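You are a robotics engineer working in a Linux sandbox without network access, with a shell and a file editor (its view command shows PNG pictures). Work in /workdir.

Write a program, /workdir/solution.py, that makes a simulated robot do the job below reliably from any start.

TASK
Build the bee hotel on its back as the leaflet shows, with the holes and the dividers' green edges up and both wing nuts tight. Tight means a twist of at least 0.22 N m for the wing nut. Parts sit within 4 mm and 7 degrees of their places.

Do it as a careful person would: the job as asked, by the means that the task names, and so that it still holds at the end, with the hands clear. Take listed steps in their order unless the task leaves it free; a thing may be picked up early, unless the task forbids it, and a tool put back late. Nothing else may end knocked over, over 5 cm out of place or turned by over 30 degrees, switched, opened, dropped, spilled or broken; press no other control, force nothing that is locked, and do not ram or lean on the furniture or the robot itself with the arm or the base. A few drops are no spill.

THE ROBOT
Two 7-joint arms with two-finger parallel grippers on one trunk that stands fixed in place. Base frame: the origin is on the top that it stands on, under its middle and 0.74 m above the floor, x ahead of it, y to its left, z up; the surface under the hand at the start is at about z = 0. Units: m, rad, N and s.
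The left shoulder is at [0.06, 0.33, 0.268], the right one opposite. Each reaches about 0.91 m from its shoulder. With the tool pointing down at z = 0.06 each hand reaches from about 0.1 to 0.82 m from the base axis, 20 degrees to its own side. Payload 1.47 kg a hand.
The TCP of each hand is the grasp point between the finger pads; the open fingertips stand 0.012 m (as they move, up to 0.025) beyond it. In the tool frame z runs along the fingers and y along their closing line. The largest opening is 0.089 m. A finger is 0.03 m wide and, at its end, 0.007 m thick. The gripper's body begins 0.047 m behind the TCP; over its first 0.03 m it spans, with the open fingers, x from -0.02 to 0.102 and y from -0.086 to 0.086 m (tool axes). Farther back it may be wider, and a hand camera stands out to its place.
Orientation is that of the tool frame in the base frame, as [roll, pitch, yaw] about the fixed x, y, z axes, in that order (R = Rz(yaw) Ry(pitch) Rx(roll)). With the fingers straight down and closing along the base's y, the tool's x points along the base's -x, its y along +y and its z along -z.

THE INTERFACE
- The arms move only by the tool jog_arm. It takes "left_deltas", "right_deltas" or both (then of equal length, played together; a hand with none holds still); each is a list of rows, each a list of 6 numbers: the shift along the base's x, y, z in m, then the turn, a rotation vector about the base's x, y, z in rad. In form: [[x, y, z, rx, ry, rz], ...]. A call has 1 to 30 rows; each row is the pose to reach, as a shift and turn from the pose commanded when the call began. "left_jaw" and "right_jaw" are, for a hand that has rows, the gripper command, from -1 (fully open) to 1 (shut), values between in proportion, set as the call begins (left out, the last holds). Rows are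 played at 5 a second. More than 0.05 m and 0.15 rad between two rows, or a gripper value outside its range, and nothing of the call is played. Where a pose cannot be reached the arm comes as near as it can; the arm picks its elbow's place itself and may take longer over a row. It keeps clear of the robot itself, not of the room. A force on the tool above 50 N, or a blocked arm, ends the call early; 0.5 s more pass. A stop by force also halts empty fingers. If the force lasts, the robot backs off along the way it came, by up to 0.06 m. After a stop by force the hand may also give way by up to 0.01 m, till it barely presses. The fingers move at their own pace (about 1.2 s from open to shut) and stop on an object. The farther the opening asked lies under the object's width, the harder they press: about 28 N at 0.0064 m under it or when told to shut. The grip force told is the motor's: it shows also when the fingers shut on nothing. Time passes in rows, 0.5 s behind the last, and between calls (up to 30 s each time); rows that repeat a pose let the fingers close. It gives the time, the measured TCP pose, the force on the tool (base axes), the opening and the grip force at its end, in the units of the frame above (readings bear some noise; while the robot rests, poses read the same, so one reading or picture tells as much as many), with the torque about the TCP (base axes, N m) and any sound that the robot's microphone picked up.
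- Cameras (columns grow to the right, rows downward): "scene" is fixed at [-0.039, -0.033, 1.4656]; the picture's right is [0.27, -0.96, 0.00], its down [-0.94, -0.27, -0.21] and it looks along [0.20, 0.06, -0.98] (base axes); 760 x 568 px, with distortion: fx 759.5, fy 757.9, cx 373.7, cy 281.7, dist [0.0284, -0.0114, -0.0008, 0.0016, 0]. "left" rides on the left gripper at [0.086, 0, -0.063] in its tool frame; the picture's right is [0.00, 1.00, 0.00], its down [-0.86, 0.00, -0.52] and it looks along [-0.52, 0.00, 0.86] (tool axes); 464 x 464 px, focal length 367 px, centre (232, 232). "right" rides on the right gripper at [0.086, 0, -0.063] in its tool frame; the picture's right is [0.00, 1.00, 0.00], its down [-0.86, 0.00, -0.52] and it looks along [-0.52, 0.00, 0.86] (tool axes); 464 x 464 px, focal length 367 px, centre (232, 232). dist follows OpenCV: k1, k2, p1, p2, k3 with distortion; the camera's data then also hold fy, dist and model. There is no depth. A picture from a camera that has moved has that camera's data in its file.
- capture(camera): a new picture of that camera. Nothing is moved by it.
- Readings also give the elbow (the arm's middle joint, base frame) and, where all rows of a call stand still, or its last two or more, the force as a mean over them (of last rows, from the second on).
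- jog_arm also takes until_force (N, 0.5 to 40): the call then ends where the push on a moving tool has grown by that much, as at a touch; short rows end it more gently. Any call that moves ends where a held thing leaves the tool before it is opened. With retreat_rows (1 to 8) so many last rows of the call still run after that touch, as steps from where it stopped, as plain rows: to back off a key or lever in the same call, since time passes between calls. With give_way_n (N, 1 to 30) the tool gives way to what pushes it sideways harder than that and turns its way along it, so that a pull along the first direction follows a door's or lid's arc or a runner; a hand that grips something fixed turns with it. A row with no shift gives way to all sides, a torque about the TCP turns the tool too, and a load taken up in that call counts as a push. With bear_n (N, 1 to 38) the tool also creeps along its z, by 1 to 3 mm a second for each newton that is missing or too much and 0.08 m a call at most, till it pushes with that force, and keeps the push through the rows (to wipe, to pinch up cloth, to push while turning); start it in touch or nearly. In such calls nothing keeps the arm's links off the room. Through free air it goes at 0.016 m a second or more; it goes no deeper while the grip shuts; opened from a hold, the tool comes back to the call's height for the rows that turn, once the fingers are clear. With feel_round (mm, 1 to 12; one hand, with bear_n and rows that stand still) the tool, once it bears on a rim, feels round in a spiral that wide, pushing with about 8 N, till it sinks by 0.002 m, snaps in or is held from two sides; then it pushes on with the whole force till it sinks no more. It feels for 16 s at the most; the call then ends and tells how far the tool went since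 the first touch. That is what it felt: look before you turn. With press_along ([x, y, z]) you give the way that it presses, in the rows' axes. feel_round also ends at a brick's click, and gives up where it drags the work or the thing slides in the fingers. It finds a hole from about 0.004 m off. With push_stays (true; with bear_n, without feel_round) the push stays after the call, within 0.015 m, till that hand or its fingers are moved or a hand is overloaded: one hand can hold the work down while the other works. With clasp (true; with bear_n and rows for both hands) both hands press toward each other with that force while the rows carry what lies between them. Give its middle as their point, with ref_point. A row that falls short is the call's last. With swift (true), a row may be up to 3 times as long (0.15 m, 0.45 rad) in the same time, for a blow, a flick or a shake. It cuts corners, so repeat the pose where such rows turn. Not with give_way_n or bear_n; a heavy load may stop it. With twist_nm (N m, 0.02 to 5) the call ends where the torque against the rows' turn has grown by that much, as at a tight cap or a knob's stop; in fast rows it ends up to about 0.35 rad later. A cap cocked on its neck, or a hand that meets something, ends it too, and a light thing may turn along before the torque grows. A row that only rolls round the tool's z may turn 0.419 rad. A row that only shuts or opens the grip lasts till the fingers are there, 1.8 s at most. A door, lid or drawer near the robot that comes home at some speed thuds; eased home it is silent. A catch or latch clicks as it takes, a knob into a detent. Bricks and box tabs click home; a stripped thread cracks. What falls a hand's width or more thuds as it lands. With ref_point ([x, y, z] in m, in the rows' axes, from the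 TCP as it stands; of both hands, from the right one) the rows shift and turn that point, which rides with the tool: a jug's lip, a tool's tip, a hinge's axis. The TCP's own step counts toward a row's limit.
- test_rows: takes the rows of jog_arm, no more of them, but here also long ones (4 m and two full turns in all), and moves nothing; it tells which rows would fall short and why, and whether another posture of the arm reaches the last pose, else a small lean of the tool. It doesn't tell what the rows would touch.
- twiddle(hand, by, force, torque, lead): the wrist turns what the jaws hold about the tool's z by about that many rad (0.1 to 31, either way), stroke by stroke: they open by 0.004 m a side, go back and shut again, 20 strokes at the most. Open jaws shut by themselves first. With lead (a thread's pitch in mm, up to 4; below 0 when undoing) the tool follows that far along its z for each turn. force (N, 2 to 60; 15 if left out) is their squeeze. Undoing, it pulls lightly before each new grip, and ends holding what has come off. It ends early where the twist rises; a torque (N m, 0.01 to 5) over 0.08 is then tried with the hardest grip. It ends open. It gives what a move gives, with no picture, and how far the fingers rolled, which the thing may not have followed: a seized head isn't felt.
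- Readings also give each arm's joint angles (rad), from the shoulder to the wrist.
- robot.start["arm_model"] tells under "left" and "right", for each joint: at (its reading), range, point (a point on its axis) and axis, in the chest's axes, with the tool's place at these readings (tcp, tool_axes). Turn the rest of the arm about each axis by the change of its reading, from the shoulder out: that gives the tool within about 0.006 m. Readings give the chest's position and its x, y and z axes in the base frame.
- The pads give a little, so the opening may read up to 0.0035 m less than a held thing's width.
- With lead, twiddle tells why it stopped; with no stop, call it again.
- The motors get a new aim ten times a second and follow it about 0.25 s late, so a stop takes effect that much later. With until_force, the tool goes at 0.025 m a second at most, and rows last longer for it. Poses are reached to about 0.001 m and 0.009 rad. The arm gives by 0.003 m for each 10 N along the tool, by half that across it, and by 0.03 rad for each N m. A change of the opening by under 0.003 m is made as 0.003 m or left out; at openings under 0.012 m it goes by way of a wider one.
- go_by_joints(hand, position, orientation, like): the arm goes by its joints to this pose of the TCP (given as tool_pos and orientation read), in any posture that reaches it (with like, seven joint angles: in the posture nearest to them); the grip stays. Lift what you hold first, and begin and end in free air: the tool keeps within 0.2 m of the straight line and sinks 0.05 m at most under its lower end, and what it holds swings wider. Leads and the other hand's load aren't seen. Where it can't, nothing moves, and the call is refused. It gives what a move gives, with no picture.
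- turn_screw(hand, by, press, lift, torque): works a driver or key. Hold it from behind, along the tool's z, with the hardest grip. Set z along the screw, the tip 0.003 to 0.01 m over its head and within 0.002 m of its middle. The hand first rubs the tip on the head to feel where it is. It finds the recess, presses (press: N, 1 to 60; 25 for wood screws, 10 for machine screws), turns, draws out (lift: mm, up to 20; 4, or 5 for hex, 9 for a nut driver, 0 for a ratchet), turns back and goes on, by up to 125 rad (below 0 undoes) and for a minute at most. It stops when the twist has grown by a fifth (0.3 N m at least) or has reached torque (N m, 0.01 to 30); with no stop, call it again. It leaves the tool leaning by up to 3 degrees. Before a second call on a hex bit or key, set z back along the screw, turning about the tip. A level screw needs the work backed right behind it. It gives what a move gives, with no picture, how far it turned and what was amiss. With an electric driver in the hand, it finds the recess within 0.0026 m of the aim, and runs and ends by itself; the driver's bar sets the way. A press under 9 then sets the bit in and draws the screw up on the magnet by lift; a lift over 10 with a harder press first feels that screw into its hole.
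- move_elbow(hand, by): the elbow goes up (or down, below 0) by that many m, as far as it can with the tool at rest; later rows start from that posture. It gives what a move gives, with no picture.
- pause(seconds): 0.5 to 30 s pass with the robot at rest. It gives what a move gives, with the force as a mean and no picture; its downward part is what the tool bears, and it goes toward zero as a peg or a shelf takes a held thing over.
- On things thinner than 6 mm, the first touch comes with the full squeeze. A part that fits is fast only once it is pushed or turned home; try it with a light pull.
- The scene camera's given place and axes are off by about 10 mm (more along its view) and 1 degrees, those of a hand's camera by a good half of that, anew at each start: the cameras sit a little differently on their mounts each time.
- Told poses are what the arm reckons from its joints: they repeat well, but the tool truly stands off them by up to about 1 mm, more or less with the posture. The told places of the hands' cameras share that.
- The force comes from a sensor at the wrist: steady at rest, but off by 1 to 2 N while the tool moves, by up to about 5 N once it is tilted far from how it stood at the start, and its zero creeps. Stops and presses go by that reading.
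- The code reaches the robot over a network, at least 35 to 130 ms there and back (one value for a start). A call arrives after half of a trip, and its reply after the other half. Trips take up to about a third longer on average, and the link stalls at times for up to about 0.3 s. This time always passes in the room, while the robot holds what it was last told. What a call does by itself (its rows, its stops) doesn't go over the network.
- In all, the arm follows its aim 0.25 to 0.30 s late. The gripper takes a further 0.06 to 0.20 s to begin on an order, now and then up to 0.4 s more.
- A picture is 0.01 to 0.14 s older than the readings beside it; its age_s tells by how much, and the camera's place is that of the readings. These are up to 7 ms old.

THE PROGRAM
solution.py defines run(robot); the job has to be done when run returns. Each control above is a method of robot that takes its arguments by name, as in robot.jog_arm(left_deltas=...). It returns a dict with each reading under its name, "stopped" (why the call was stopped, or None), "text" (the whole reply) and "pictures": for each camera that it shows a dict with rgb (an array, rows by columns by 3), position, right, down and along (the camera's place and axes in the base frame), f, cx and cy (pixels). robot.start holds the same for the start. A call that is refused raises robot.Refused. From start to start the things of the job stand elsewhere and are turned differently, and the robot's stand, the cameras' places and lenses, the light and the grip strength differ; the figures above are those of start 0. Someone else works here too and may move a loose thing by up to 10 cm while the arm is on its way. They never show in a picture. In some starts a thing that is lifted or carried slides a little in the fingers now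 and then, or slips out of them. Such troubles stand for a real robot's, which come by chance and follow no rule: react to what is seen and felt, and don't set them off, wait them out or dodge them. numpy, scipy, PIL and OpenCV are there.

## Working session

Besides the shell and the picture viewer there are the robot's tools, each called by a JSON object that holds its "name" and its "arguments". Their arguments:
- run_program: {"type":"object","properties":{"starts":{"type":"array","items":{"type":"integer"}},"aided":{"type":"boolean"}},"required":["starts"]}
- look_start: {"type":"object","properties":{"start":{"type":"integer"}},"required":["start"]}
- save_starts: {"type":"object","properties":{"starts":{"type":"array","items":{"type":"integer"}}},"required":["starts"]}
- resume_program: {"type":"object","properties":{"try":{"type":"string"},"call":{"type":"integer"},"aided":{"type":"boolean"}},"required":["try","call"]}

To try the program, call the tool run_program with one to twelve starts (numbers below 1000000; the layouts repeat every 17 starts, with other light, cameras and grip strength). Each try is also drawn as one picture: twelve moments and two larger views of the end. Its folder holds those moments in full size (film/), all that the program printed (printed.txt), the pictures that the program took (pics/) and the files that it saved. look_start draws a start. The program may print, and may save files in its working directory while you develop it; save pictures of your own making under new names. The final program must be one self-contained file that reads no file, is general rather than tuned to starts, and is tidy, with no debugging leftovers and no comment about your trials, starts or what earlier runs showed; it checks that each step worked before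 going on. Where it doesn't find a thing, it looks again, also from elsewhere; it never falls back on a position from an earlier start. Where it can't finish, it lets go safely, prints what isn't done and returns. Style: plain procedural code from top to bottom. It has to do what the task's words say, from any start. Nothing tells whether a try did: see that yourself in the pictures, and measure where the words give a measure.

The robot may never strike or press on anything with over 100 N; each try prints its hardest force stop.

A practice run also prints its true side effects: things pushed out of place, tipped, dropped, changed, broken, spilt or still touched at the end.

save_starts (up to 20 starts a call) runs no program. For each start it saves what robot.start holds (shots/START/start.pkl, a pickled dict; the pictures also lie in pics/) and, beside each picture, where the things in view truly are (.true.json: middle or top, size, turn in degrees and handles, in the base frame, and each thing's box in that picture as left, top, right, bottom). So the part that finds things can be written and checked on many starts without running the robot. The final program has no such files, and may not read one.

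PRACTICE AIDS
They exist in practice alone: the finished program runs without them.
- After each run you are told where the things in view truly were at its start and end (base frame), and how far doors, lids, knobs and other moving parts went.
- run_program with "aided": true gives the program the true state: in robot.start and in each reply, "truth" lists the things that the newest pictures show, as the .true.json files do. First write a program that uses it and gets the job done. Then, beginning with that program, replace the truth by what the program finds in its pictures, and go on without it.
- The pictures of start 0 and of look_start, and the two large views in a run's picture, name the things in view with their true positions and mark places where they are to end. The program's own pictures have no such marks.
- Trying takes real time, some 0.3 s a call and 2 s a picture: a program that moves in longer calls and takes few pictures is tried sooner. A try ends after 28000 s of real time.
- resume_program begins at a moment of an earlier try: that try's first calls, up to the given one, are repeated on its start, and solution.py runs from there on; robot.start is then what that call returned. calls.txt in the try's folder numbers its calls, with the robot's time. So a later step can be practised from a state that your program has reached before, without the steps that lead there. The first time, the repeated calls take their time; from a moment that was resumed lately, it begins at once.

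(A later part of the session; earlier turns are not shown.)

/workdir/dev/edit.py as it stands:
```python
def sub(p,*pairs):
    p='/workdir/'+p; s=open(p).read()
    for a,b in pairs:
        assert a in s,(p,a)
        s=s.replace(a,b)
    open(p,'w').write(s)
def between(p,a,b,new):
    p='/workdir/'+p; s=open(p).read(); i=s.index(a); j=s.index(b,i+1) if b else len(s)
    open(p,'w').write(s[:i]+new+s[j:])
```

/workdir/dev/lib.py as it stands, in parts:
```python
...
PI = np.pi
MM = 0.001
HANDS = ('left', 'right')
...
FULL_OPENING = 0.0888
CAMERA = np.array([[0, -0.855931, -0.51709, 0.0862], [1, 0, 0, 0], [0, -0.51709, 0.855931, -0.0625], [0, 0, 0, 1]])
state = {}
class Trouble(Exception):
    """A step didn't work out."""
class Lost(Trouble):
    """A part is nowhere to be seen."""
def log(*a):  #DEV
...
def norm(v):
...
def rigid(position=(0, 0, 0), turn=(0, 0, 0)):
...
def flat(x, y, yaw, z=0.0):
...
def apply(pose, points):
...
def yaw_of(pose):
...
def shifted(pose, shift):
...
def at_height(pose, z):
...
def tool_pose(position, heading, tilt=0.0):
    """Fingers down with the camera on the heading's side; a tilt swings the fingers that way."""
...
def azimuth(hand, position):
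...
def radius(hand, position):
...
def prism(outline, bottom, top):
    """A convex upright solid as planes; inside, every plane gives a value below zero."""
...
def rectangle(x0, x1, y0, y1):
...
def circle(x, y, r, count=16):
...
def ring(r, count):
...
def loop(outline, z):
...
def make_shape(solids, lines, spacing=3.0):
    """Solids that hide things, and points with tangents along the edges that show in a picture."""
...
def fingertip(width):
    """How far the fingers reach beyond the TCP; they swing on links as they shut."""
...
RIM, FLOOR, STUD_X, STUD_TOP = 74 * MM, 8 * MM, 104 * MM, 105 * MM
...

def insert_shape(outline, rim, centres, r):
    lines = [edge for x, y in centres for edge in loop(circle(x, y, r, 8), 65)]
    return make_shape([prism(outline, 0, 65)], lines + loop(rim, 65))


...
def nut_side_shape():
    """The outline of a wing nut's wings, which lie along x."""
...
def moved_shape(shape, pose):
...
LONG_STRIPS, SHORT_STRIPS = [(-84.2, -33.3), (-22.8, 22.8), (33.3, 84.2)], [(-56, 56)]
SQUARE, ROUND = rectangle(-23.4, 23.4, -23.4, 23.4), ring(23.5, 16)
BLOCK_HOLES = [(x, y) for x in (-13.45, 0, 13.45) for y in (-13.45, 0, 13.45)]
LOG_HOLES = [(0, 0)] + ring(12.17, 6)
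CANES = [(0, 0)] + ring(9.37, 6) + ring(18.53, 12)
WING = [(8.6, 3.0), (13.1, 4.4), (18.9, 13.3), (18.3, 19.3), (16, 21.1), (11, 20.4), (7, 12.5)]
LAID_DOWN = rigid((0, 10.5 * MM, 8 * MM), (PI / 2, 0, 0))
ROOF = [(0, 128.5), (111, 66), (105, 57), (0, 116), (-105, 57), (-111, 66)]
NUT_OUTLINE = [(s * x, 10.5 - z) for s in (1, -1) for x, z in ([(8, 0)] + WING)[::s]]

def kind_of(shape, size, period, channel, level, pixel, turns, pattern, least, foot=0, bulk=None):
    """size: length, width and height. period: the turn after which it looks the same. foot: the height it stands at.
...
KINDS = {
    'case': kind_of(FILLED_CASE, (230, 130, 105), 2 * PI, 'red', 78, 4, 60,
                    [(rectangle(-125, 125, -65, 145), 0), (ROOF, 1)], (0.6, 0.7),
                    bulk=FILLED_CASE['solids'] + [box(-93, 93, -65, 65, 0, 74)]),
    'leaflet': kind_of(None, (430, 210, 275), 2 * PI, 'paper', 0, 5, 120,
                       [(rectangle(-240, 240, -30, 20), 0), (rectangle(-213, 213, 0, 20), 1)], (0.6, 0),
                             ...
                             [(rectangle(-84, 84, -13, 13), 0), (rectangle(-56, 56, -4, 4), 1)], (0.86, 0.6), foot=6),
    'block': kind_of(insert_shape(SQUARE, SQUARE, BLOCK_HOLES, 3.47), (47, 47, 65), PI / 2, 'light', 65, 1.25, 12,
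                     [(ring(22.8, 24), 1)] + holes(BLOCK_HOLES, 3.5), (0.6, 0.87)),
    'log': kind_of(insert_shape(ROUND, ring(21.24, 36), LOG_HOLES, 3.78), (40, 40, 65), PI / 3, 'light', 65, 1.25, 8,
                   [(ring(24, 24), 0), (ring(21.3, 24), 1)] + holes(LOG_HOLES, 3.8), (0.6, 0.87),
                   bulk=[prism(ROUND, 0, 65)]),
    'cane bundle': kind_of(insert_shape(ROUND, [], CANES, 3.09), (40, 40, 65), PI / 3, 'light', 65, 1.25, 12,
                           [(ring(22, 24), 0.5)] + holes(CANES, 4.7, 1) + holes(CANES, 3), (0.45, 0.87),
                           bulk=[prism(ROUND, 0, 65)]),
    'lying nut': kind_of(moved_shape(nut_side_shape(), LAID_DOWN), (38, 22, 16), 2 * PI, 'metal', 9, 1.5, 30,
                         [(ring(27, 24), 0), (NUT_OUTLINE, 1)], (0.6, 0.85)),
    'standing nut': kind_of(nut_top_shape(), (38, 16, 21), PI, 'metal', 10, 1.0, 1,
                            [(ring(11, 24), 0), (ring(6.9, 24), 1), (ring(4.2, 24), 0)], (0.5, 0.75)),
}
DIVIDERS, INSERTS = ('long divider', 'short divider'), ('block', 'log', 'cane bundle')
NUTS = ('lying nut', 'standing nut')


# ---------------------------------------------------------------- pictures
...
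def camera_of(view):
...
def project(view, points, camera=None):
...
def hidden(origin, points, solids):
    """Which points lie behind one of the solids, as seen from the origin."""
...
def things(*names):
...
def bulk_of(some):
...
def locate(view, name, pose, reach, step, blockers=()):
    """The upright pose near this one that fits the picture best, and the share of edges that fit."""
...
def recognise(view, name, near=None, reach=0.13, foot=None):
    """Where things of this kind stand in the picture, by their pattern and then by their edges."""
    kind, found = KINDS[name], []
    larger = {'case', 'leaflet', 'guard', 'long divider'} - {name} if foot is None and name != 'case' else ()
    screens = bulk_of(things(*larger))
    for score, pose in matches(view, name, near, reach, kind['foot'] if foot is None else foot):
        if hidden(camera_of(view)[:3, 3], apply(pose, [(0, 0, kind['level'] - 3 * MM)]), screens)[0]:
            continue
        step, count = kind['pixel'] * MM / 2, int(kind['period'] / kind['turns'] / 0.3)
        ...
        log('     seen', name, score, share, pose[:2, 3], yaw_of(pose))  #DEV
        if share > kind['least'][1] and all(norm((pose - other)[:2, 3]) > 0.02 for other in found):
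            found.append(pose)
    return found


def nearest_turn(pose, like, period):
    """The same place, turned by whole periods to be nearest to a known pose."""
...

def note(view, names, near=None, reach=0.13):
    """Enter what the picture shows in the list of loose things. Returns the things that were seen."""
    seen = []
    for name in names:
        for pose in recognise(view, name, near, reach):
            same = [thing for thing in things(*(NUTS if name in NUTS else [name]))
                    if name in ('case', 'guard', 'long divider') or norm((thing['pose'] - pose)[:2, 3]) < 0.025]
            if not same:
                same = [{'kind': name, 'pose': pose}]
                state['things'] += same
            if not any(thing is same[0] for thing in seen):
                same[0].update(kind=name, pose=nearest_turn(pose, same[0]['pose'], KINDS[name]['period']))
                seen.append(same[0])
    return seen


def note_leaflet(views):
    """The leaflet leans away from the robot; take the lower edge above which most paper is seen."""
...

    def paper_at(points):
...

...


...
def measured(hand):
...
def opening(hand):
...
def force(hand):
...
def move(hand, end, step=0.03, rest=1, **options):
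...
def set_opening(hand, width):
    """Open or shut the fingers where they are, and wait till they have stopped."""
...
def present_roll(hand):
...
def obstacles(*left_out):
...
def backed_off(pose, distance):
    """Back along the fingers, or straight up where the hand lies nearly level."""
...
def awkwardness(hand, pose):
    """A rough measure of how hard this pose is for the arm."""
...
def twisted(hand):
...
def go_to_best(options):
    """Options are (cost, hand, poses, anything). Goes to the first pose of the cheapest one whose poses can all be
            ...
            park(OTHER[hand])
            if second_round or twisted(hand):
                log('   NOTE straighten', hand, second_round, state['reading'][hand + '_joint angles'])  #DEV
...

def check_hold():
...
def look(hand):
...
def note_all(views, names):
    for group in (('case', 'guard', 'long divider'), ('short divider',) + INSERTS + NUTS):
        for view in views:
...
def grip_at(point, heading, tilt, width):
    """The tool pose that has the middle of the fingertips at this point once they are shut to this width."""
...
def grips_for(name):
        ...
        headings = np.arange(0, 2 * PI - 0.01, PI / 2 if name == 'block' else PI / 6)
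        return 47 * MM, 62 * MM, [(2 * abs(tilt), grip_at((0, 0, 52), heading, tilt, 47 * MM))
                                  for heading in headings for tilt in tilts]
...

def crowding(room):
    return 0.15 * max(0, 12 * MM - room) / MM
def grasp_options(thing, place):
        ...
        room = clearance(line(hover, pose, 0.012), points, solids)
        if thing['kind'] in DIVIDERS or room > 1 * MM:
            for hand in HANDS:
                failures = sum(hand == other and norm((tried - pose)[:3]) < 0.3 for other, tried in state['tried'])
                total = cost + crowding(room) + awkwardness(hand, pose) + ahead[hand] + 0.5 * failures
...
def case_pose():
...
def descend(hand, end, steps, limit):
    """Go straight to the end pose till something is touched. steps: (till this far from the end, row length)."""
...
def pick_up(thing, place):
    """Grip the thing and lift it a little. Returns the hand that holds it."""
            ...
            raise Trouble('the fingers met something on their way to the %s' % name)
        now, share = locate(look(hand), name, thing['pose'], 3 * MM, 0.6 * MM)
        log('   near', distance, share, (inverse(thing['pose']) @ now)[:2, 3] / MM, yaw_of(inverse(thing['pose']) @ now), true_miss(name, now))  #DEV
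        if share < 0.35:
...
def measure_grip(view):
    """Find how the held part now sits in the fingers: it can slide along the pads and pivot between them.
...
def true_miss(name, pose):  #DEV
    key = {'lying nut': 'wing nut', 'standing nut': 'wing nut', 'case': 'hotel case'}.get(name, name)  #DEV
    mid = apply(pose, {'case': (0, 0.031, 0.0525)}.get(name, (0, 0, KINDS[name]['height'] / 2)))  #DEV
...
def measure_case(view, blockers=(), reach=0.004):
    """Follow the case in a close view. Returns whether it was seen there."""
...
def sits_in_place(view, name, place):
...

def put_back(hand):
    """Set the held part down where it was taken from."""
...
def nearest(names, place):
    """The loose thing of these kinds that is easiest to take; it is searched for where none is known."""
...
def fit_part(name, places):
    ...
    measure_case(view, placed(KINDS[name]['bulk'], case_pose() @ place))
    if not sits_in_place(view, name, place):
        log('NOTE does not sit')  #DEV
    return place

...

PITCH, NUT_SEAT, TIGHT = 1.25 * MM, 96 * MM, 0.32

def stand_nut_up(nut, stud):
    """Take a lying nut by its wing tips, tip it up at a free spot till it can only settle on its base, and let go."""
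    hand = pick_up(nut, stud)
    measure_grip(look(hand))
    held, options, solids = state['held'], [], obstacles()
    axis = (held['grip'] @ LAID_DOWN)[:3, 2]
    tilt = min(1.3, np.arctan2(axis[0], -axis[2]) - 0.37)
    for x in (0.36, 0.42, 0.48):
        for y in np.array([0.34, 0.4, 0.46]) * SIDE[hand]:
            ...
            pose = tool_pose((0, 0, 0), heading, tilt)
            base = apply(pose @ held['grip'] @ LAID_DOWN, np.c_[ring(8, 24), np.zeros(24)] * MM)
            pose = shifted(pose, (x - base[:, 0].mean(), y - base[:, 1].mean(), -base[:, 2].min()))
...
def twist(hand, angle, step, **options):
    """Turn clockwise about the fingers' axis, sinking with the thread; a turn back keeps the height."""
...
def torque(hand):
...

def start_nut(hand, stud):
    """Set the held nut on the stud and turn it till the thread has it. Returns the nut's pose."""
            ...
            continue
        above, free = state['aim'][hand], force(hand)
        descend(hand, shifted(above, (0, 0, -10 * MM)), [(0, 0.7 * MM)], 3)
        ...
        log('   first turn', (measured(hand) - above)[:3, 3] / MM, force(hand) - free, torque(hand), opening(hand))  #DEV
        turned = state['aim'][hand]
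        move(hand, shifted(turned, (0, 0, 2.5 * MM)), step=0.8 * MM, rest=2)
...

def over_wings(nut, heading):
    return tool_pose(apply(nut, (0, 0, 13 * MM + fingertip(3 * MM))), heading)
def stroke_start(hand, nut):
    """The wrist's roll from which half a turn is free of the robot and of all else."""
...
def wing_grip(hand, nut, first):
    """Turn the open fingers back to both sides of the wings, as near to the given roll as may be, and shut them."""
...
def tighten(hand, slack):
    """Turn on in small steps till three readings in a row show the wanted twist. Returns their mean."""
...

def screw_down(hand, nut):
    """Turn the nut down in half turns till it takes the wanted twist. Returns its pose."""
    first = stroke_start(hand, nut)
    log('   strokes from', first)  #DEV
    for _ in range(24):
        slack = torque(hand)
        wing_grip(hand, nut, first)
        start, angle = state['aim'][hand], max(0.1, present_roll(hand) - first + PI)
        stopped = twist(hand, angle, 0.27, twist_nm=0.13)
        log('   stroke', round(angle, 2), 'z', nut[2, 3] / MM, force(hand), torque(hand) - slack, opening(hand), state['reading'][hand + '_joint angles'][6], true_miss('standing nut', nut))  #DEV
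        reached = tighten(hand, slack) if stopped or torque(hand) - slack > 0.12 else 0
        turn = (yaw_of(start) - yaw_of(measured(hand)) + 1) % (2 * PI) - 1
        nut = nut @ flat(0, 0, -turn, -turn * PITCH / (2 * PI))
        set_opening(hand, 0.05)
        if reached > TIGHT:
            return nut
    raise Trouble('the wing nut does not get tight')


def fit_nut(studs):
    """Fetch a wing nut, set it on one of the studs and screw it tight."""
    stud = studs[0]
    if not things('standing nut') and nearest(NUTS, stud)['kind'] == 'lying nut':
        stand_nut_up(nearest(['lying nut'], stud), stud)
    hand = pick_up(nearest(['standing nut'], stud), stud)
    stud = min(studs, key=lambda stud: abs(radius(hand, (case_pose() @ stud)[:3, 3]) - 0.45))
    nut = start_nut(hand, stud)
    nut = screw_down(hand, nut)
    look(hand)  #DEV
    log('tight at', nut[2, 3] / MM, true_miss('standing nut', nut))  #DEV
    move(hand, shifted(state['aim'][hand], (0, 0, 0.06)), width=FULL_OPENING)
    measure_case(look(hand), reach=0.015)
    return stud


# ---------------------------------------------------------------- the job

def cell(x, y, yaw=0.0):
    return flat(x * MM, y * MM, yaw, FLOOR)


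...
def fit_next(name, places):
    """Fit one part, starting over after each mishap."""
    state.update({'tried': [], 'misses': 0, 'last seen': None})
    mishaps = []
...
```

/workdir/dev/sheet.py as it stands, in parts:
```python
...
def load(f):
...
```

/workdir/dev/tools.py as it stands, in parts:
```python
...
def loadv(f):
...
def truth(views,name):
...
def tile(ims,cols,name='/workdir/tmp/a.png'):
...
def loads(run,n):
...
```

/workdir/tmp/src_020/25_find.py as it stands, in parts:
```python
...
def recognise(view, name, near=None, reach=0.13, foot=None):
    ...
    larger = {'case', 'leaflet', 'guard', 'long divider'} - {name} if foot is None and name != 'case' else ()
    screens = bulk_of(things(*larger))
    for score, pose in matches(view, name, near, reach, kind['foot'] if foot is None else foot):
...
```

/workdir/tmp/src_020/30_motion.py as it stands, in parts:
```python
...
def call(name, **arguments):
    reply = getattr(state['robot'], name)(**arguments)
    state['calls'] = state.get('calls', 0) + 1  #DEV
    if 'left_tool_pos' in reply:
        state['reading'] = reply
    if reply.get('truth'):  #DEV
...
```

```bash
cd /workdir; python3 dev/sum.py 024_start1[0-5] | grep -v "not recog" | cut -c1-150 | head -70
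```

```text
== 024_start10
   long divider | 73 126s NOTE straighten right False [-1.326, -0.415, 2.367, 2.012, 1.107, 0.56, -1.306]
   long divider | 74 128s by_joints refused it found no way there; nothing moved
   block right  | 135 218s near 0.032 0.0393 [1.4075 3.8177] -0.0795 TRUE [-33.8 -96.5 0.5] yaw 1.6 tilt 0
   block right  | 135 218s TROUBLE the block is not between the fingers
   block right  | 141 224s TROUBLE the block is not where it was
   block right  | 155 244s NOTE straighten right False [-2.234, 0.918, 2.386, 2.791, -0.522, 1.525, 0.29]
   block right  | 156 245s by_joints refused it found no way there; nothing moved
   block right  | 159 249s in hand 0.985 [-2.7 -0. 1.8] [ 0. -0. -0.] width 0.0473 TRUE [1. 1.7 0.9] yaw 0.5 tilt 0
   block right  | 173 268s NOTE straighten right False [-2.098, 0.923, 2.44, 2.255, -0.768, 1.274, 0.539]
   log right co | 235 357s case 0.8104 [ 0.669 -0.0493] 0.0184 TRUE [1.2 2.4 0.5] yaw 0.4 tilt 0
   failed tests 0 ; last: 559 877s checkpoint 12
== 024_start11
    | 62 81s NOTE straighten right False [-1.398, -0.215, 2.395, 1.801, 0.155, 1.185, -2.023]
   block right  | 144 222s in hand 0.793 [-0.6 -0.1 11.5] [0. 0. 0.] width 0.0472 TRUE [0. 0.2 0.7] yaw -0.3 tilt 0
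   log right co | 188 282s in hand 1.0 [ 0.2 -0. 7.2] [-0. -0. -3.5] width 0.0464 TRUE [-0.7 -0.2 0.7] yaw 0.2 tilt 0
   lying nut le | 424 631s in hand 0.7808 [-1.8 1.1 1.1] [-0. -0. 3.1] width 0.0372 TRUE [1.3 0.6 2.1] yaw 0.5 tilt 90
   failed tests 0 ; last: 537 812s checkpoint 12
== 024_start12
    | 62 84s NOTE straighten right False [-1.491, -0.239, 2.433, 1.768, 0.166, 1.197, -2.028]
   short divide | 126 205s down: short by 61.3475 force [-0.4 0. -0.9]
   short divide | 132 209s in hand 0.9717 [ 0. 0. -0.8] [ 0. -0. -0.1] width 0.0059 TRUE [ 0.8 -0.4 -2.3] yaw -0.2 tilt 0
   short divide | 134 217s down: short by 1.6838 force [-0.6 0.4 0. ]
   failed tests 3 ; last: 547 853s checkpoint 12
== 024_start13
   long divider | 73 124s NOTE straighten right False [-1.346, -0.572, 2.37, 1.822, 1.143, 0.634, -1.239]
   short divide | 97 159s no route right [0.2851 0.0307 0.1872]
   short divide | 119 192s no route right [0.2852 0.0306 0.1872]
   cane bundle  | 225 345s near 0.032 0.0656 [-3.7528 1.6039] -0.0889 TRUE [-24.3 -88.3 0.5] yaw -1.8 tilt 0
   cane bundle  | 225 345s TROUBLE the cane bundle is not between the fingers
   cane bundle  | 231 352s TROUBLE the cane bundle is not where it was
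   failed tests 1 ; last: 553 855s checkpoint 12
== 024_start14
   block right  | 153 243s NOTE straighten left False [-2.714, 0.737, 2.065, 1.93, -0.635, 1.604, 0.559]
   failed tests 1 ; last: 544 843s checkpoint 12
== 024_start15
   long divider | 73 122s NOTE straighten right False [-1.15, -0.553, 2.265, 1.908, 1.183, 0.599, -1.197]
   log right co | 219 330s in hand 1.0 [ 1.1 -0.1 5.1] [-0. 0. -2.9] width 0.0464 TRUE [ 0.5 -0.2 0.1] yaw 1.0 tilt 0
   failed tests 2 ; last: 551 839s checkpoint 12
```

```bash
cd /workdir/dev; ls ../runs/024_start9/v* | xargs -n1 basename | awk -F'[v_]' '$2>345' | tr '\n' ' '; cat > t.py <<'EOF'
from tools import *
ims=[]
for n in (356,508,511,513,522,524):
    v=loads('024_start9',n)
    ts=[t for t in v['truth'] if 'nut' in t['name'] and t['tilt']>100]
    if not ts: continue
    t=ts[0]; print(n,t)
    c=project(v,np.array(t['centre'])); d=norm(np.array(t['centre'])-camera_of(v)[:3,3]); h=0.03*367/d
    im=cv2.getRectSubPix(np.ascontiguousarray(v['rgb'][:,:,::-1]),(int(2*h),int(2*h)),tuple(map(float,c)))
    ims.append(cv2.resize(im,(420,420),interpolation=cv2.INTER_CUBIC)[::-1,::-1])
tile(ims,3)
EOF
python3 t.py | cut -c1-300
```

```text
v347_right.pkl v350_right.pkl v356_right.pkl v362_right.pkl v365_right.pkl v367_right.pkl v371_right.pkl v380_right.pkl v383_right.pkl v385_right.pkl v391_right.pkl v393_right.pkl v395_right.pkl v397_right.pkl v477_right.pkl v479_right.pkl v482_right.pkl v485_right.pkl v488_right.pkl v491_right.pkl v496_left.pkl v499_left.pkl v502_left.pkl v508_right.pkl v511_right.pkl v513_right.pkl v519_right.pkl v522_right.pkl v524_right.pkl v530_right.pkl v533_right.pkl v535_right.pkl v541_right.pkl v544_right.pkl v546_right.pkl 356 {'name': 'wing nut', 'centre': [0.501, -0.087, 0.007], 'size': [0.038, 0.016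, 0.021], 'yaw': -143.0, 'tilt': 122, 'foot_top_z': [-0.006, 0.019]}
508 {'name': 'wing nut', 'centre': [0.501, -0.087, 0.007], 'size': [0.038, 0.016, 0.021], 'yaw': -143.0, 'tilt': 122, 'foot_top_z': [-0.006, 0.019]}
511 {'name': 'wing nut', 'centre': [0.501, -0.087, 0.007], 'size': [0.038, 0.016, 0.021], 'yaw': -143.0, 'tilt': 122, 'foot_top_z': [-0.006, 0.019]}
513 {'name': 'wing nut', 'centre': [0.501, -0.087, 0.007], 'size': [0.038, 0.016, 0.021], 'yaw': -143.0, 'tilt': 122, 'foot_top_z': [-0.006, 0.019]}
522 {'name': 'wing nut', 'centre': [0.501, -0.087, 0.007], 'size': [0.038, 0.016, 0.021], 'yaw': -143.0, 'tilt': 122, 'foot_top_z': [-0.006, 0.019]}
524 {'name': 'wing nut', 'centre': [0.501, -0.087, 0.007], 'size': [0.038, 0.016, 0.021], 'yaw': -143.0, 'tilt': 122, 'foot_top_z': [-0.006, 0.019]}
```

View /workdir/tmp/a.png

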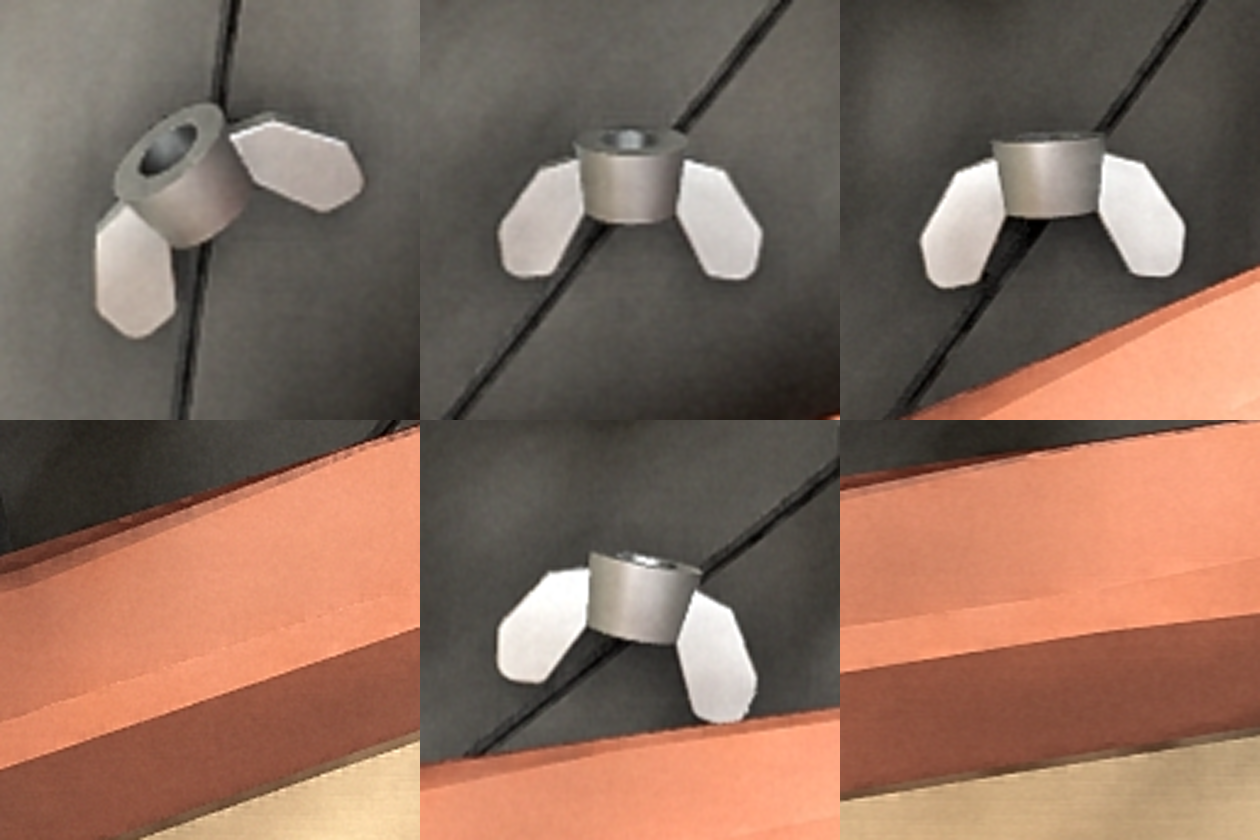

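```bash
cd /workdir/dev; cat > e.py <<'EOF'
from edit import *
sub('src/10_shapes.py',
('''def insert_shape(outline, rim, centres, r):
    lines = [edge for x, y in centres for edge in loop(circle(x, y, r, 8), 65)]
    return make_shape([prism(outline, 0, 65)], lines + loop(rim, 65))''',
'''def insert_shape(centres, r):
    """The holes in the top; the outer edges are rounded and show less exactly."""
    return make_shape([], [edge for x, y in centres for edge in loop(circle(x, y, r, 8), 65)])'''),
("insert_shape(SQUARE, SQUARE, BLOCK_HOLES, 3.47)","insert_shape(BLOCK_HOLES, 3.47)"),
("insert_shape(ROUND, ring(21.24, 36), LOG_HOLES, 3.78)","insert_shape(LOG_HOLES, 3.78)"),
("insert_shape(ROUND, [], CANES, 3.09)","insert_shape(CANES, 3.09)"),
("SQUARE, ROUND = rectangle(-23.4, 23.4, -23.4, 23.4), ring(23.5, 16)","ROUND = ring(23.5, 16)"),
("LAID_DOWN = rigid((0, 10.5 * MM, 8 * MM), (PI / 2, 0, 0))\n",
'''LYING_NUTS = {name: rigid((0, 0, height * MM), turn) @ rigid((0, 10.5 * MM, 0), (PI / 2, 0, 0)) for name, height, turn in
              (('lying nut', 8, (0, 0, 0)), ('nut on both wings', 6.5, (0.56, 0, 0)),
               ('nut on its left wing', 8, (0, 0.35, 0)), ('nut on its right wing', 8, (0, -0.35, 0)))}
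'''),
("NUT_OUTLINE = [(s * x, 10.5 - z) for s in (1, -1) for x, z in ([(8, 0)] + WING)[::s]]","NUT_OUTLINE = np.array([(s * x, 0, z) for s in (1, -1) for x, z in ([(8, 0)] + WING)[::s]]) * MM"),
('''    'lying nut': kind_of(moved_shape(nut_side_shape(), LAID_DOWN), (38, 22, 16), 2 * PI, 'metal', 9, 1.5, 30,
                         [(ring(27, 24), 0), (NUT_OUTLINE, 1)], (0.6, 0.85)),
''',''),
('''(0.5, 0.75)),
}
''','''(0.5, 0.75)),
    **{name: kind_of(moved_shape(nut_side_shape(), rest), (38, 22, 16), 2 * PI, 'metal', 8, 1.5, 30,
                     [(ring(27, 24), 0), (apply(rest, NUT_OUTLINE)[:, :2] / MM, 1)], (0.6, 0.85))
       for name, rest in LYING_NUTS.items()},
}
'''),
("NUTS = ('lying nut', 'standing nut')","NUTS = (*LYING_NUTS, 'standing nut')"))
sub('src/25_find.py',
('''    """Where things of this kind stand in the picture, by their pattern and then by their edges."""''',
'''    """Things of this kind in the picture, as (share of edges, kind, pose): by their pattern and then by their edges."""'''),
('''for other in found):
            found.append(pose)''','''for _, _, other in found):
            found.append((share, name, pose))'''))
between('src/25_find.py','def note(','def note_leaflet','''def note(view, names, near=None, reach=0.13):
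    """Enter what the picture shows in the list of loose things. Returns the things that were seen."""
    seen = []
    found = [match for name in names for match in recognise(view, name, near, reach)]
    for _, name, pose in sorted(found, key=lambda match: -match[0] - 0.04 * (match[1] == 'lying nut')):
        same = [thing for thing in things(*(NUTS if name in NUTS else [name]))
                if name in ('case', 'guard', 'long divider') or norm((thing['pose'] - pose)[:2, 3]) < 0.025]
        if not same:
            same = [{'kind': name, 'pose': pose}]
            state['things'] += same
        if not any(thing is same[0] for thing in seen):
            same[0].update(kind=name, pose=nearest_turn(pose, same[0]['pose'], KINDS[name]['period']))
            seen.append(same[0])
    return seen


''')
sub('src/40_plan.py',
("for group in (('case', 'guard', 'long divider'), ('short divider',) + INSERTS + NUTS):","for group in (['case'], ['guard', 'long divider'], ('short divider',) + INSERTS + NUTS):"),
("if second_round or twisted(hand):","if second_round or twisted(hand) and not state['held']:"))
between('src/50_parts.py',"        return 47 * MM, 62 * MM","def crowding",'''        return 47 * MM, 62 * MM, [(2 * abs(tilt), grip_at((0, 0, 47), heading, tilt, 47 * MM))
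                                  for heading in headings for tilt in tilts]
    if name == 'standing nut':
        return 38 * MM, 52 * MM, [(0, grip_at((0, 0, 2), heading, 0, 38 * MM)) for heading in (PI / 2, -PI / 2)]
    ways = ((0, 0, -10), (0.4, -0.15, -6), (0.8, -0.3, -3), (1.5, -0.45, 1), (0.6, 0.15, -10), (1.5, 0.3, -10), (3, 0.5, -10))
    if name != 'lying nut':
        ways = ((0, -0.15, -4), (0.5, -0.3, 2), (1.5, 0, -10), (3, 0.3, -13), (4, 0.5, -13))
    return 38 * MM, 52 * MM, [
        (cost + 4 * abs(skew), grip_at((0, y, 0.8 + 15 * abs(np.sin(tilt))), skew - PI / 2, tilt, 38 * MM))
        for skew in (0, 0.17, -0.17) for cost, tilt, y in ways]


def screened(thing, pose):
    """Whether something else stands between the hand's camera at this pose and the thing."""
    top = apply(thing['pose'], [(0, 0, KINDS[thing['kind']]['level'])])
    return hidden((pose @ CAMERA)[:3, 3], top, obstacles(thing))[0]


''')
sub('src/50_parts.py',
('''        if thing['kind'] in DIVIDERS or room > 1 * MM:
            for hand in HANDS:''','''        if thing['kind'] in DIVIDERS or room > 1 * MM:
            cost += sum(weight * screened(thing, backed_off(pose, back)) for weight, back in ((0.5, 0), (1, 0.032), (5, 0.085)))
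            for hand in HANDS:'''),
('''        now, share = locate(look(hand), name, thing['pose'], 3 * MM, 0.6 * MM)
''','''        if screened(thing, pose):
            continue
        now, share = locate(look(hand), name, thing['pose'], 3 * MM, 0.6 * MM, bulk_of(things('case')))
'''),
('''    key = {'lying nut': 'wing nut', 'standing nut': 'wing nut', 'case': 'hotel case'}.get(name, name)  #DEV''','''    key = 'wing nut' if name in NUTS else {'case': 'hotel case'}.get(name, name)  #DEV'''),
('''    if not sits_in_place(view, name, place):
        log('NOTE does not sit')  #DEV
''','''    if not sits_in_place(view, name, place):
        press_home(hand, name, place)
'''),
('''def put_back(hand):''','''def press_home(hand, name, place):
    """Where the picture leaves a doubt, press lightly on the part with the shut fingers and feel its height."""
    top = apply(case_pose() @ place, (0, 0, KINDS[name]['height'] + fingertip(0)))
    poses = [tool_pose(top, yaw_of(case_pose()) + turn * PI / 2) for turn in range(4)]
    option = go_to_best([(awkwardness(hand, pose), hand, [shifted(pose, (0, 0, 0.08)), pose], None) for pose in poses])
    if option is None:
        raise Lost('the %s cannot be checked in its place' % name)
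    above, pose = option[2]
    set_opening(hand, 0)
    descend(hand, shifted(pose, (0, 0, -8 * MM)), [(0.02, 0.004), (0, 0.002)], 8)
    height = (measured(hand) - pose)[2, 3]
    log('   NOTE pressed', height / MM)  #DEV
    move(hand, above)
    set_opening(hand, FULL_OPENING)
    if height > 3.5 * MM:
        raise Lost('the %s is stuck above its place' % name)
    if height < -6 * MM:
        raise Trouble('the %s is not in its place' % name)


def put_back(hand):'''))
sub('src/60_nuts.py',
("PITCH, NUT_SEAT, TIGHT = 1.25 * MM, 96 * MM, 0.32","PITCH, NUT_SEAT, TIGHT = 1.25 * MM, 96 * MM, 0.34"),
('''    measure_grip(look(hand))
    held, options, solids = state['held'], [], obstacles()
    axis = (held['grip'] @ LAID_DOWN)[:3, 2]
    tilt = min(1.3, np.arctan2(axis[0], -axis[2]) - 0.37)
''','''    in_hand, options, solids = state['held']['grip'] @ LYING_NUTS[nut['kind']], [], obstacles()
    tilt = min(1.3, np.arctan2(in_hand[0, 2], -in_hand[2, 2]) - 0.37)
'''),("apply(pose @ held['grip'] @ LAID_DOWN,","apply(pose @ in_hand,"))
between('src/60_nuts.py',"        turned = state['aim'][hand]","def over_wings",'''        if has_caught(hand):
            nut = state['aim'][hand] @ state['held']['grip']
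            set_opening(hand, 0.05)
            state['held'] = None
            return flat(*nut[:2, 3], yaw_of(nut), nut[2, 3])
        move(hand, shifted(state['aim'][hand], (0, 0, 0.02)), step=0.01)
        check_hold()
        slid = (touch @ state['held']['grip'])[2, 3] - STUD_TOP
        state['held']['grip'] = shifted(state['held']['grip'], (0, 0, max(slid, -MM)))
    raise Trouble('the wing nut does not catch the thread')


''')
sub('src/60_nuts.py',('''def start_nut(''','''def has_caught(hand):
    """Try the nut with a light pull, in small steps. One that is on the thread keeps the hand from rising."""
    level = at_height(state['aim'][hand], measured(hand)[2, 3])
    for lift in np.array([1.8, 3, 4.5, 6.5]) * MM:
        move(hand, shifted(level, (0, 0, lift)), step=MM, rest=2)
        log('   pull', lift / MM, (measured(hand) - level)[2, 3] / MM, force(hand), opening(hand))  #DEV
        if lift - (measured(hand) - level)[2, 3] > 1.6 * MM:
            move(hand, level)
            return True
    return False


def start_nut('''),("above, free = state['aim'][hand], force(hand)","above = state['aim'][hand]\n        free = force(hand)  #DEV"))
between('src/60_nuts.py','def screw_down',None,'''def screw_down(hand, nut):
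    """Turn the nut down in half turns till it takes the wanted twist."""
    first = stroke_start(hand, nut['pose'])
    log('   strokes from', first)  #DEV
    for _ in range(22):
        slack = torque(hand)
        wing_grip(hand, nut['pose'], first)
        start, angle = state['aim'][hand], max(0.1, present_roll(hand) - first + PI)
        stopped = twist(hand, angle, 0.27, twist_nm=0.13)
        log('   stroke', round(angle, 2), 'z', nut['pose'][2, 3] / MM, force(hand), torque(hand) - slack, slack, opening(hand), state['reading'][hand + '_joint angles'][6], true_miss('standing nut', nut['pose']))  #DEV
        reached = tighten(hand, slack) if stopped or torque(hand) - slack > 0.12 else 0
        turn = (yaw_of(start) - yaw_of(measured(hand)) + 1) % (2 * PI) - 1
        nut['pose'] = nut['pose'] @ flat(0, 0, -turn, max(-turn * PITCH / (2 * PI), NUT_SEAT - MM - nut['pose'][2, 3]))
        set_opening(hand, 0.05)
        if reached > TIGHT:
            return
    raise Trouble('the wing nut does not get tight')


def back_to_nut(nut):
    """Look at a nut that was left on its stud and bring the open fingers round it. Returns the hand."""
    options = []
    for hand in HANDS:
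        for roll in (0, 1.2, -1.2):
            pose = over_wings(nut['pose'], azimuth(hand, nut['pose'][:3, 3]) + roll)
            failures = sum(hand == other for other in nut['hands'])
            options.append((awkwardness(hand, pose) + failures, hand, [shifted(pose, (0, 0, 0.06)), pose], None))
    option = go_to_best(options)
    if option is None:
        raise Trouble('the wing nut on its stud cannot be reached')
    hand = option[1]
    nut['hands'].append(hand)
    set_opening(hand, FULL_OPENING)
    view = look(hand)
    measure_case(view, reach=0.015)
    stud = at_height(case_pose() @ nut['stud'], nut['pose'][2, 3])
    found = recognise(view, 'standing nut', stud[:3, 3], 0.01, stud[2, 3])
    if not found:
        state['started'] = None
        raise Trouble('the wing nut is not on its stud')
    log('   back to nut', found[0][0], (found[0][2] - stud)[:3, 3] / MM, true_miss('standing nut', found[0][2]))  #DEV
    nut['pose'] = flat(*stud[:2, 3], yaw_of(found[0][2]), stud[2, 3])
    set_opening(hand, 0.05)
    if descend(hand, over_wings(nut['pose'], yaw_of(state['aim'][hand])), [(0, 0.004)], 5):
        raise Trouble('the fingers met something on their way to the wing nut')
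    return hand


def fit_nut(studs):
    """Fetch a wing nut, set it on one of the studs and screw it tight; after a mishap go on with the same nut."""
    if state['started']:
        hand = back_to_nut(state['started'])
    else:
        if not things('standing nut') and nearest(NUTS, studs[0])['kind'] in LYING_NUTS:
            stand_nut_up(nearest(LYING_NUTS, studs[0]), studs[0])
        hand = pick_up(nearest(['standing nut'], studs[0]), studs[0])
        stud = min(studs, key=lambda stud: abs(radius(hand, (case_pose() @ stud)[:3, 3]) - 0.45))
        state['started'] = {'stud': stud, 'pose': start_nut(hand, stud), 'hands': [hand]}
    nut = state['started']
    screw_down(hand, nut)
    look(hand)  #DEV
    log('tight at', nut['pose'][2, 3] / MM, true_miss('standing nut', nut['pose']))  #DEV
    move(hand, shifted(state['aim'][hand], (0, 0, 0.06)), width=FULL_OPENING)
    if nut['pose'][2, 3] > NUT_SEAT + 4 * MM:
        raise Lost('a wing nut is tight before it has reached the guard')
    measure_case(look(hand), reach=0.015)
    return nut['stud']
''')
sub('src/90_run.py',("'last seen': None})","'last seen': None, 'started': None})"))
EOF
python3 e.py && python3 build.py --lib && cat > t.py <<'EOF'
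from tools import *
import lib
for n in (356,477,479,482,485,488,491,496,508,511,522,347,362,365):
    v=loads('024_start9',n); state['things']=things('case','leaflet')
    ts=[t for t in v['truth'] if 'nut' in t['name'] and t['centre'][2]<0.05]
    f=[m for k in NUTS for m in recognise(v,k)]
    print(n,[(t['tilt']) for t in ts],[(round(s,2),k[-9:],true_miss(k,p)[5:]) for s,k,p in sorted(f,key=lambda m:-m[0])][:3])
EOF
python3 t.py | cut -c1-260
```

```text
356 [90, 122] [(1.0, 'oth wings', '[-0.1  0.5 -1. ] yaw 0.0 tilt 122')]
477 [122] []
479 [122] []
482 [] []
485 [122] []
488 [122] []
491 [] []
496 [] []
508 [122] [(1.0, 'oth wings', '[-0.1  0.4 -1. ] yaw 0.1 tilt 122')]
511 [122] [(1.0, 'oth wings', '[ 0.   0.4 -1. ] yaw -0.0 tilt 122')]
522 [122] [(0.97, 'oth wings', '[ 0.3  0.3 -1. ] yaw 0.2 tilt 122')]
347 [90, 90] [(1.0, 'lying nut', '[-0.1 -0.1  0. ] yaw -0.2 tilt 90'), (0.94, 'oth wings', '[-0.2  0.6  0. ] yaw -0.2 tilt 90')]
362 [90] [(1.0, 'lying nut', '[-0.2  0.   0. ] yaw -0.2 tilt 90')]
365 [90] [(1.0, 'lying nut', '[-0.1 -0.2  0. ] yaw -0.0 tilt 90')]
```

```bash
cd /workdir/dev; cat > stock.py <<'EOF'
from tools import *
import sys
from multiprocessing import Pool
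def one(r):
    fs=sorted(glob.glob(r+'/v*.pkl')); late=[f for f in fs if int(f.split('/v')[-1][:3])>62][0]
    d=pickle.load(open(late,'rb')); state.update(mount=d['mount'],cast=d['cast'],things=[t for t in d['things'] if t['kind'] in('case','leaflet')],held=None,offline=True,done=[],rack=[])
    vs=[loadv(f) for f in fs[:8]]; T=sum([truth(vs,n) for n in ('drilled block','drilled log','cane bundle','wing nut')],[])
    t0=time.process_time(); note_all(vs,('guard',)+DIVIDERS+INSERTS+NUTS); dt=time.process_time()-t0
    out=[]; 
    for t in things(*INSERTS,*NUTS):
        m=min(T,key=lambda k:norm(k['centre'][:2]-t['pose'][:2,3])); e=norm(m['centre'][:2]-t['pose'][:2,3])
        if e>0.004 or not (t['kind'] in m['name'] or t['kind']=='lying nut' and 'nut' in m['name']): out.append(('BAD',t['kind'],t['pose'][:2,3].round(3),m['name'],round(e,3)))
    for m in T:
        if not any(norm(m['centre'][:2]-t['pose'][:2,3])<0.01 for t in things(*INSERTS,*NUTS)): out.append(('MISS',m['name'],m['centre']))
    return r[-11:],len(things(*INSERTS,*NUTS)),round(dt,1),out
if __name__=='__main__':
    cv2.setNumThreads(1)
    for x in Pool(4).map(one,sorted(sum([glob.glob(f'/workdir/runs/{p}*') for p in sys.argv[1:]],[]))): print(*x)
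EOF
python3 stock.py 024 020 018 019_start5
```

```text
/018_start1 12 28.8 [('BAD', 'standing nut', array([ 0.376, -0.229]), 'cane bundle', 0.019), ('BAD', 'standing nut', array([ 0.4  , -0.365]), 'cane bundle', 0.021), ('BAD', 'standing nut', array([ 0.414, -0.398]), 'cane bundle', 0.015), ('BAD', 'nut on its left wing', array([ 0.166, -0.401]), 'drilled log', 0.036)]
/018_start2 15 31.5 [('BAD', 'standing nut', array([ 0.165, -0.175]), 'cane bundle', 0.05), ('BAD', 'standing nut', array([ 0.376, -0.262]), 'cane bundle', 0.011), ('BAD', 'standing nut', array([ 0.18, -0.2 ]), 'cane bundle', 0.023), ('BAD', 'standing nut', array([ 0.372, -0.231]), 'cane bundle', 0.035), ('BAD', 'standing nut', array([ 0.162, -0.218]), 'cane bundle', 0.038), ('BAD', 'standing nut', array([ 0.383, -0.306]), 'cane bundle', 0.043), ('BAD', 'nut on both wings', array([ 0.111, -0.313]), 'drilled block', 0.118)]
/018_start3 9 26.0 [('BAD', 'standing nut', array([ 0.229, -0.341]), 'cane bundle', 0.12)]
/018_start4 8 25.8 []
/019_start5 13 25.1 [('BAD', 'standing nut', array([ 0.448, -0.165]), 'cane bundle', 0.024), ('BAD', 'standing nut', array([ 0.414, -0.177]), 'cane bundle', 0.025), ('BAD', 'nut on both wings', array([ 0.321, -0.335]), 'drilled log', 0.07), ('BAD', 'lying nut', array([ 0.125, -0.151]), 'drilled block', 0.052), ('BAD', 'standing nut', array([ 0.49 , -0.265]), 'wing nut', 0.092)]
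/020_start1 10 29.2 [('BAD', 'standing nut', array([ 0.376, -0.228]), 'cane bundle', 0.02), ('BAD', 'standing nut', array([ 0.4  , -0.365]), 'cane bundle', 0.021)]
/020_start6 9 27.0 [('BAD', 'standing nut', array([ 0.327, -0.079]), 'cane bundle', 0.051)]
/020_start7 9 26.7 [('BAD', 'standing nut', array([ 0.425, -0.128]), 'cane bundle', 0.011)]
/020_start8 10 27.5 [('BAD', 'nut on its left wing', array([ 0.367, -0.09 ]), 'drilled log', 0.038), ('BAD', 'standing nut', array([ 0.154, -0.153]), 'cane bundle', 0.034)]
024_start10 10 30.2 [('BAD', 'nut on its right wing', array([ 0.321, -0.176]), 'cane bundle', 0.023), ('BAD', 'standing nut', array([ 0.324, -0.295]), 'cane bundle', 0.006)]
024_start11 8 26.5 []
024_start12 9 28.5 [('BAD', 'standing nut', array([ 0.324, -0.289]), 'cane bundle', 0.007)]
024_start13 9 28.2 [('BAD', 'nut on both wings', array([ 0.48, -0.15]), 'drilled block', 0.017)]
024_start14 9 30.2 [('BAD', 'nut on its left wing', array([ 0.17 , -0.203]), 'cane bundle', 0.033)]
024_start15 11 30.5 [('BAD', 'standing nut', array([ 0.394, -0.302]), 'cane bundle', 0.013), ('BAD', 'standing nut', array([ 0.401, -0.276]), 'cane bundle', 0.027), ('BAD', 'nut on both wings', array([ 0.403, -0.133]), 'drilled log', 0.031)]
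024_start16 10 31.6 [('BAD', 'standing nut', array([ 0.378, -0.25 ]), 'cane bundle', 0.011), ('BAD', 'lying nut', array([ 0.154, -0.241]), 'drilled block', 0.028)]
/024_start9 8 25.7 []
```

```bash
cd /workdir/dev; cat > e.py <<'EOF'
from edit import *
sub('src/25_find.py',("""    screens = bulk_of(things(*larger))""","""    screens = bulk_of(things(*larger, *(INSERTS if name in NUTS else ())))"""))
sub('src/40_plan.py',("('short divider',) + INSERTS + NUTS):","('short divider',) + INSERTS, NUTS):"))
EOF
python3 e.py; cd ..; ls runs/024_start9/*.pk runs/024_start16/*.pk | xargs -n1 basename | tr '\n' ' '; cat > dev/x.py <<'EOF'
_park=park
_run=run
def run(robot):
    _run(robot)
    if len(state['done'])==12:
        stud=state['done'][10][1]
        nut={'stud':stud,'pose':at_height(case_pose()@stud,NUT_SEAT),'hands':[]}
        hand=back_to_nut(nut)
        first=stroke_start(hand,nut['pose']); slack=torque(hand)
        wing_grip(hand,nut['pose'],first)
        log('recheck',slack,torque(hand),tighten(hand,slack))
        set_opening(hand,0.05); move(hand, shifted(state['aim'][hand], (0, 0, 0.06)), width=FULL_OPENING)
EOF
python3 dev/build.py runs/024_start9/state479.pk dev/x.py
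```

```text
state062.pk state084.pk state106.pk state131.pk state153.pk state181.pk state206.pk state228.pk state250.pk state272.pk state297.pk state423.pk state477.pk state487.pk state574.pk state062.pk state085.pk state108.pk state132.pk state154.pk state189.pk state221.pk state243.pk state269.pk state291.pk state316.pk state341.pk state350.pk state356.pk state479.pk state513.pk state524.pk state535.pk state546.pk 
```

{"name": "resume_program", "arguments": {"try": "024_start9", "call": 479, "aided": true}}

```text
start 9: the program ran to its end; ended at 818 s after 60 calls; force stops 2, the hardest at 80 N; side effects: none; picture: runs/025_start9/film.png
truly, at the start (base frame, m): hotel case middle [0.421, 0.014, 0.053], turned -93.0 degrees; long divider middle [0.318, 0.25, 0.039], turned -90.0 degrees; short divider middle [0.242, 0.25, 0.039], turned -90.0 degrees; short divider middle [0.28, 0.25, 0.039], turned -90.0 degrees; drilled block middle [0.319, -0.267, 0.033], turned -126.0 degrees; drilled block middle [0.223, 0.084, 0.033], turned 139.0 degrees; drilled log middle [0.098, -0.052, 0.033], turned 161.0 degrees; drilled log middle [0.274, -0.378, 0.033], turned 72.0 degrees; cane bundle middle [0.186, -0.048, 0.033], turned -102.0 degrees; cane bundle middle [0.555, -0.381, 0.033], turned 120.0 degrees; mesh guard middle [0.547, 0.3, 0.01], turned -135.0 degrees; wing nut middle [0.351, -0.178, 0.008], turned 179.0 degrees; wing nut middle [0.462, -0.154, 0.008], turned -176.0 degrees; leaflet middle [0.657, -0.116, 0.133], turned -94.0 degrees
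truly, at the end (base frame, m): hotel case middle [0.4, -0.198, 0.053], turned -109.0 degrees; long divider middle [0.37, -0.189, 0.041], turned -109.0 degrees; short divider middle [0.361, -0.215, 0.041], turned 161.0 degrees; short divider middle [0.38, -0.161, 0.041], turned 161.0 degrees; drilled block middle [0.373, -0.229, 0.107], turned -125.0 degrees; drilled block middle [0.325, -0.233, 0.041], turned 161.0 degrees; drilled log middle [0.371, -0.039, 0.024], turned 66.0 degrees; drilled log middle [0.282, -0.36, 0.033], turned 72.0 degrees; cane bundle middle [0.382, 0.071, 0.023], turned 117.0 degrees; cane bundle middle [0.438, -0.026, 0.024], turned -153.0 degrees; mesh guard middle [0.379, 0.03, 0.065], turned 96.0 degrees; wing nut middle [0.496, -0.195, 0.008], turned -79.0 degrees; leaflet middle [0.657, -0.116, 0.133], turned -94.0 degrees
Not finished: the nut on its right wing is not where it was
```

View /workdir/runs/025_start9/film.png

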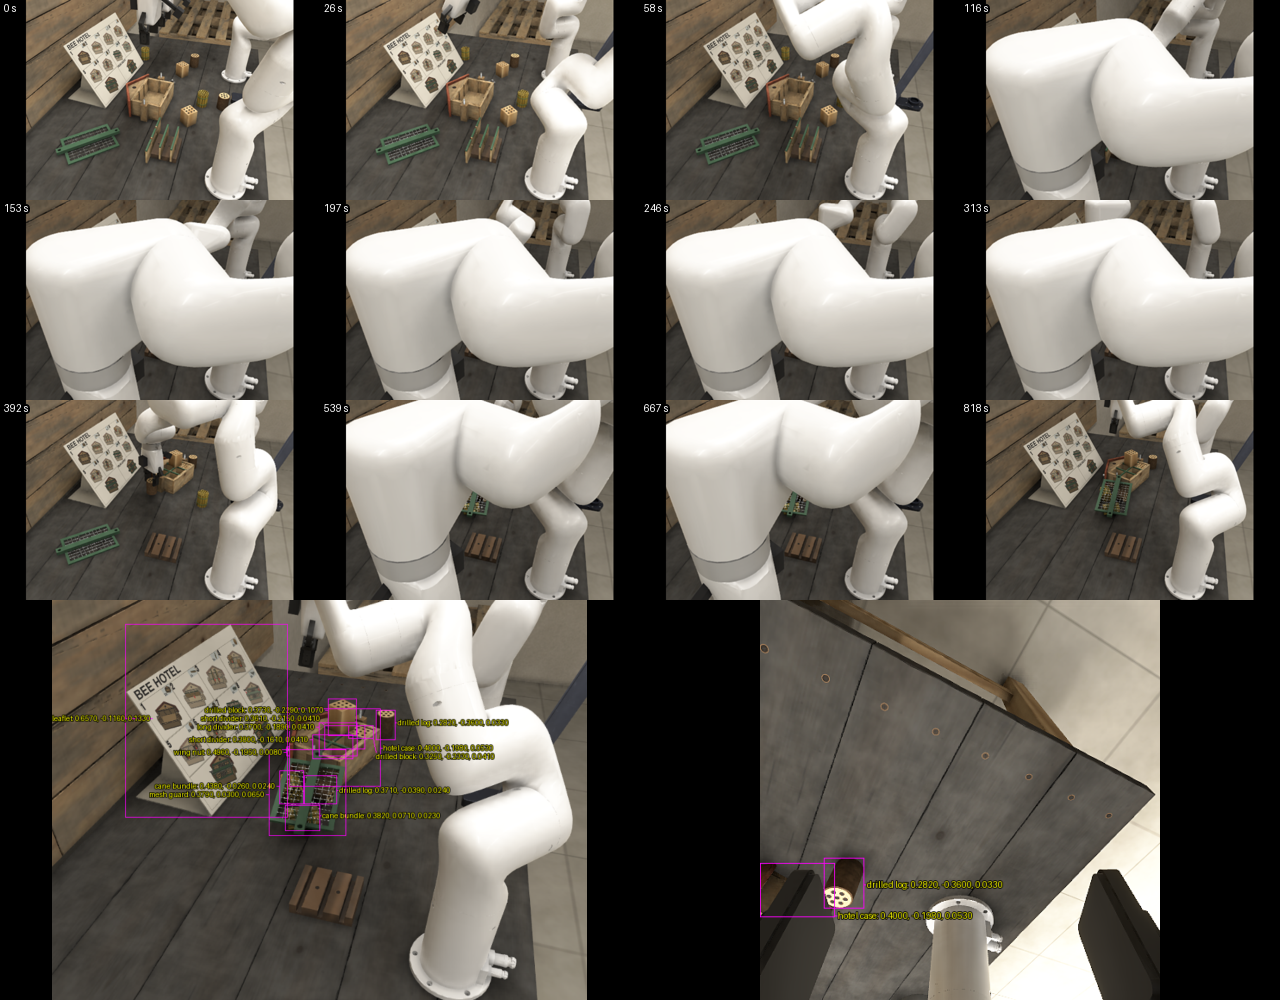

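```bash
cd /workdir; head -5 runs/025_start9/log.txt | cut -c1-150; diff <(head -479 runs/024_start9/calls.txt | cut -c1-200) <(head -479 runs/025_start9/calls.txt| cut -c1-200) | head -12 | cut -c1-220; grep -n -i "force" runs/025_start9/calls.txt | grep -i "stop" | head -5 | cut -c1-200
```

```text
479 704s checkpoint 11
481 706s    fell short [ 0.0355  0.0046 -0.0597] [ 0.0111 -0.0138  0.6281] [-0.028, -0.52, -0.188, 1.925, -0.079, 1.59, 0.623]
484 709s      seen lying nut 0.7871 0.6613 [ 0.4961 -0.1922] -1.3931
484 709s      seen lying nut 0.6963 0.729 [ 0.2934 -0.2921] 1.8743
484 709s      seen lying nut 0.652 0.6749 [ 0.4353 -0.0883] -0.8854
76,479c76,479
< 76 126.9 s jog_arm
< 77 126.9 s capture
< 78 128.4 s jog_arm
< 79 128.5 s capture
< 80 129.6 s jog_arm
< 81 136.4 s jog_arm
< 82 137.6 s jog_arm
< 83 138.7 s jog_arm
< 84 140.4 s jog_arm
< 85 140.4 s capture
< 86 140.7 s test_rows
```

```bash
cd /workdir/dev; cat > e.py <<'EOF'
from edit import *
sub('src/30_motion.py',("""    reply = getattr(state['robot'], name)(**arguments)
    state['calls'] = state.get('calls', 0) + 1  #DEV
""","""    state['calls'] = state.get('calls', 0) + 1  #DEV
    reply = getattr(state['robot'], name)(**arguments)
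"""))
EOF
python3 e.py; cd ..; python3 dev/build.py dev/x.py
```

```text
(no output)
```

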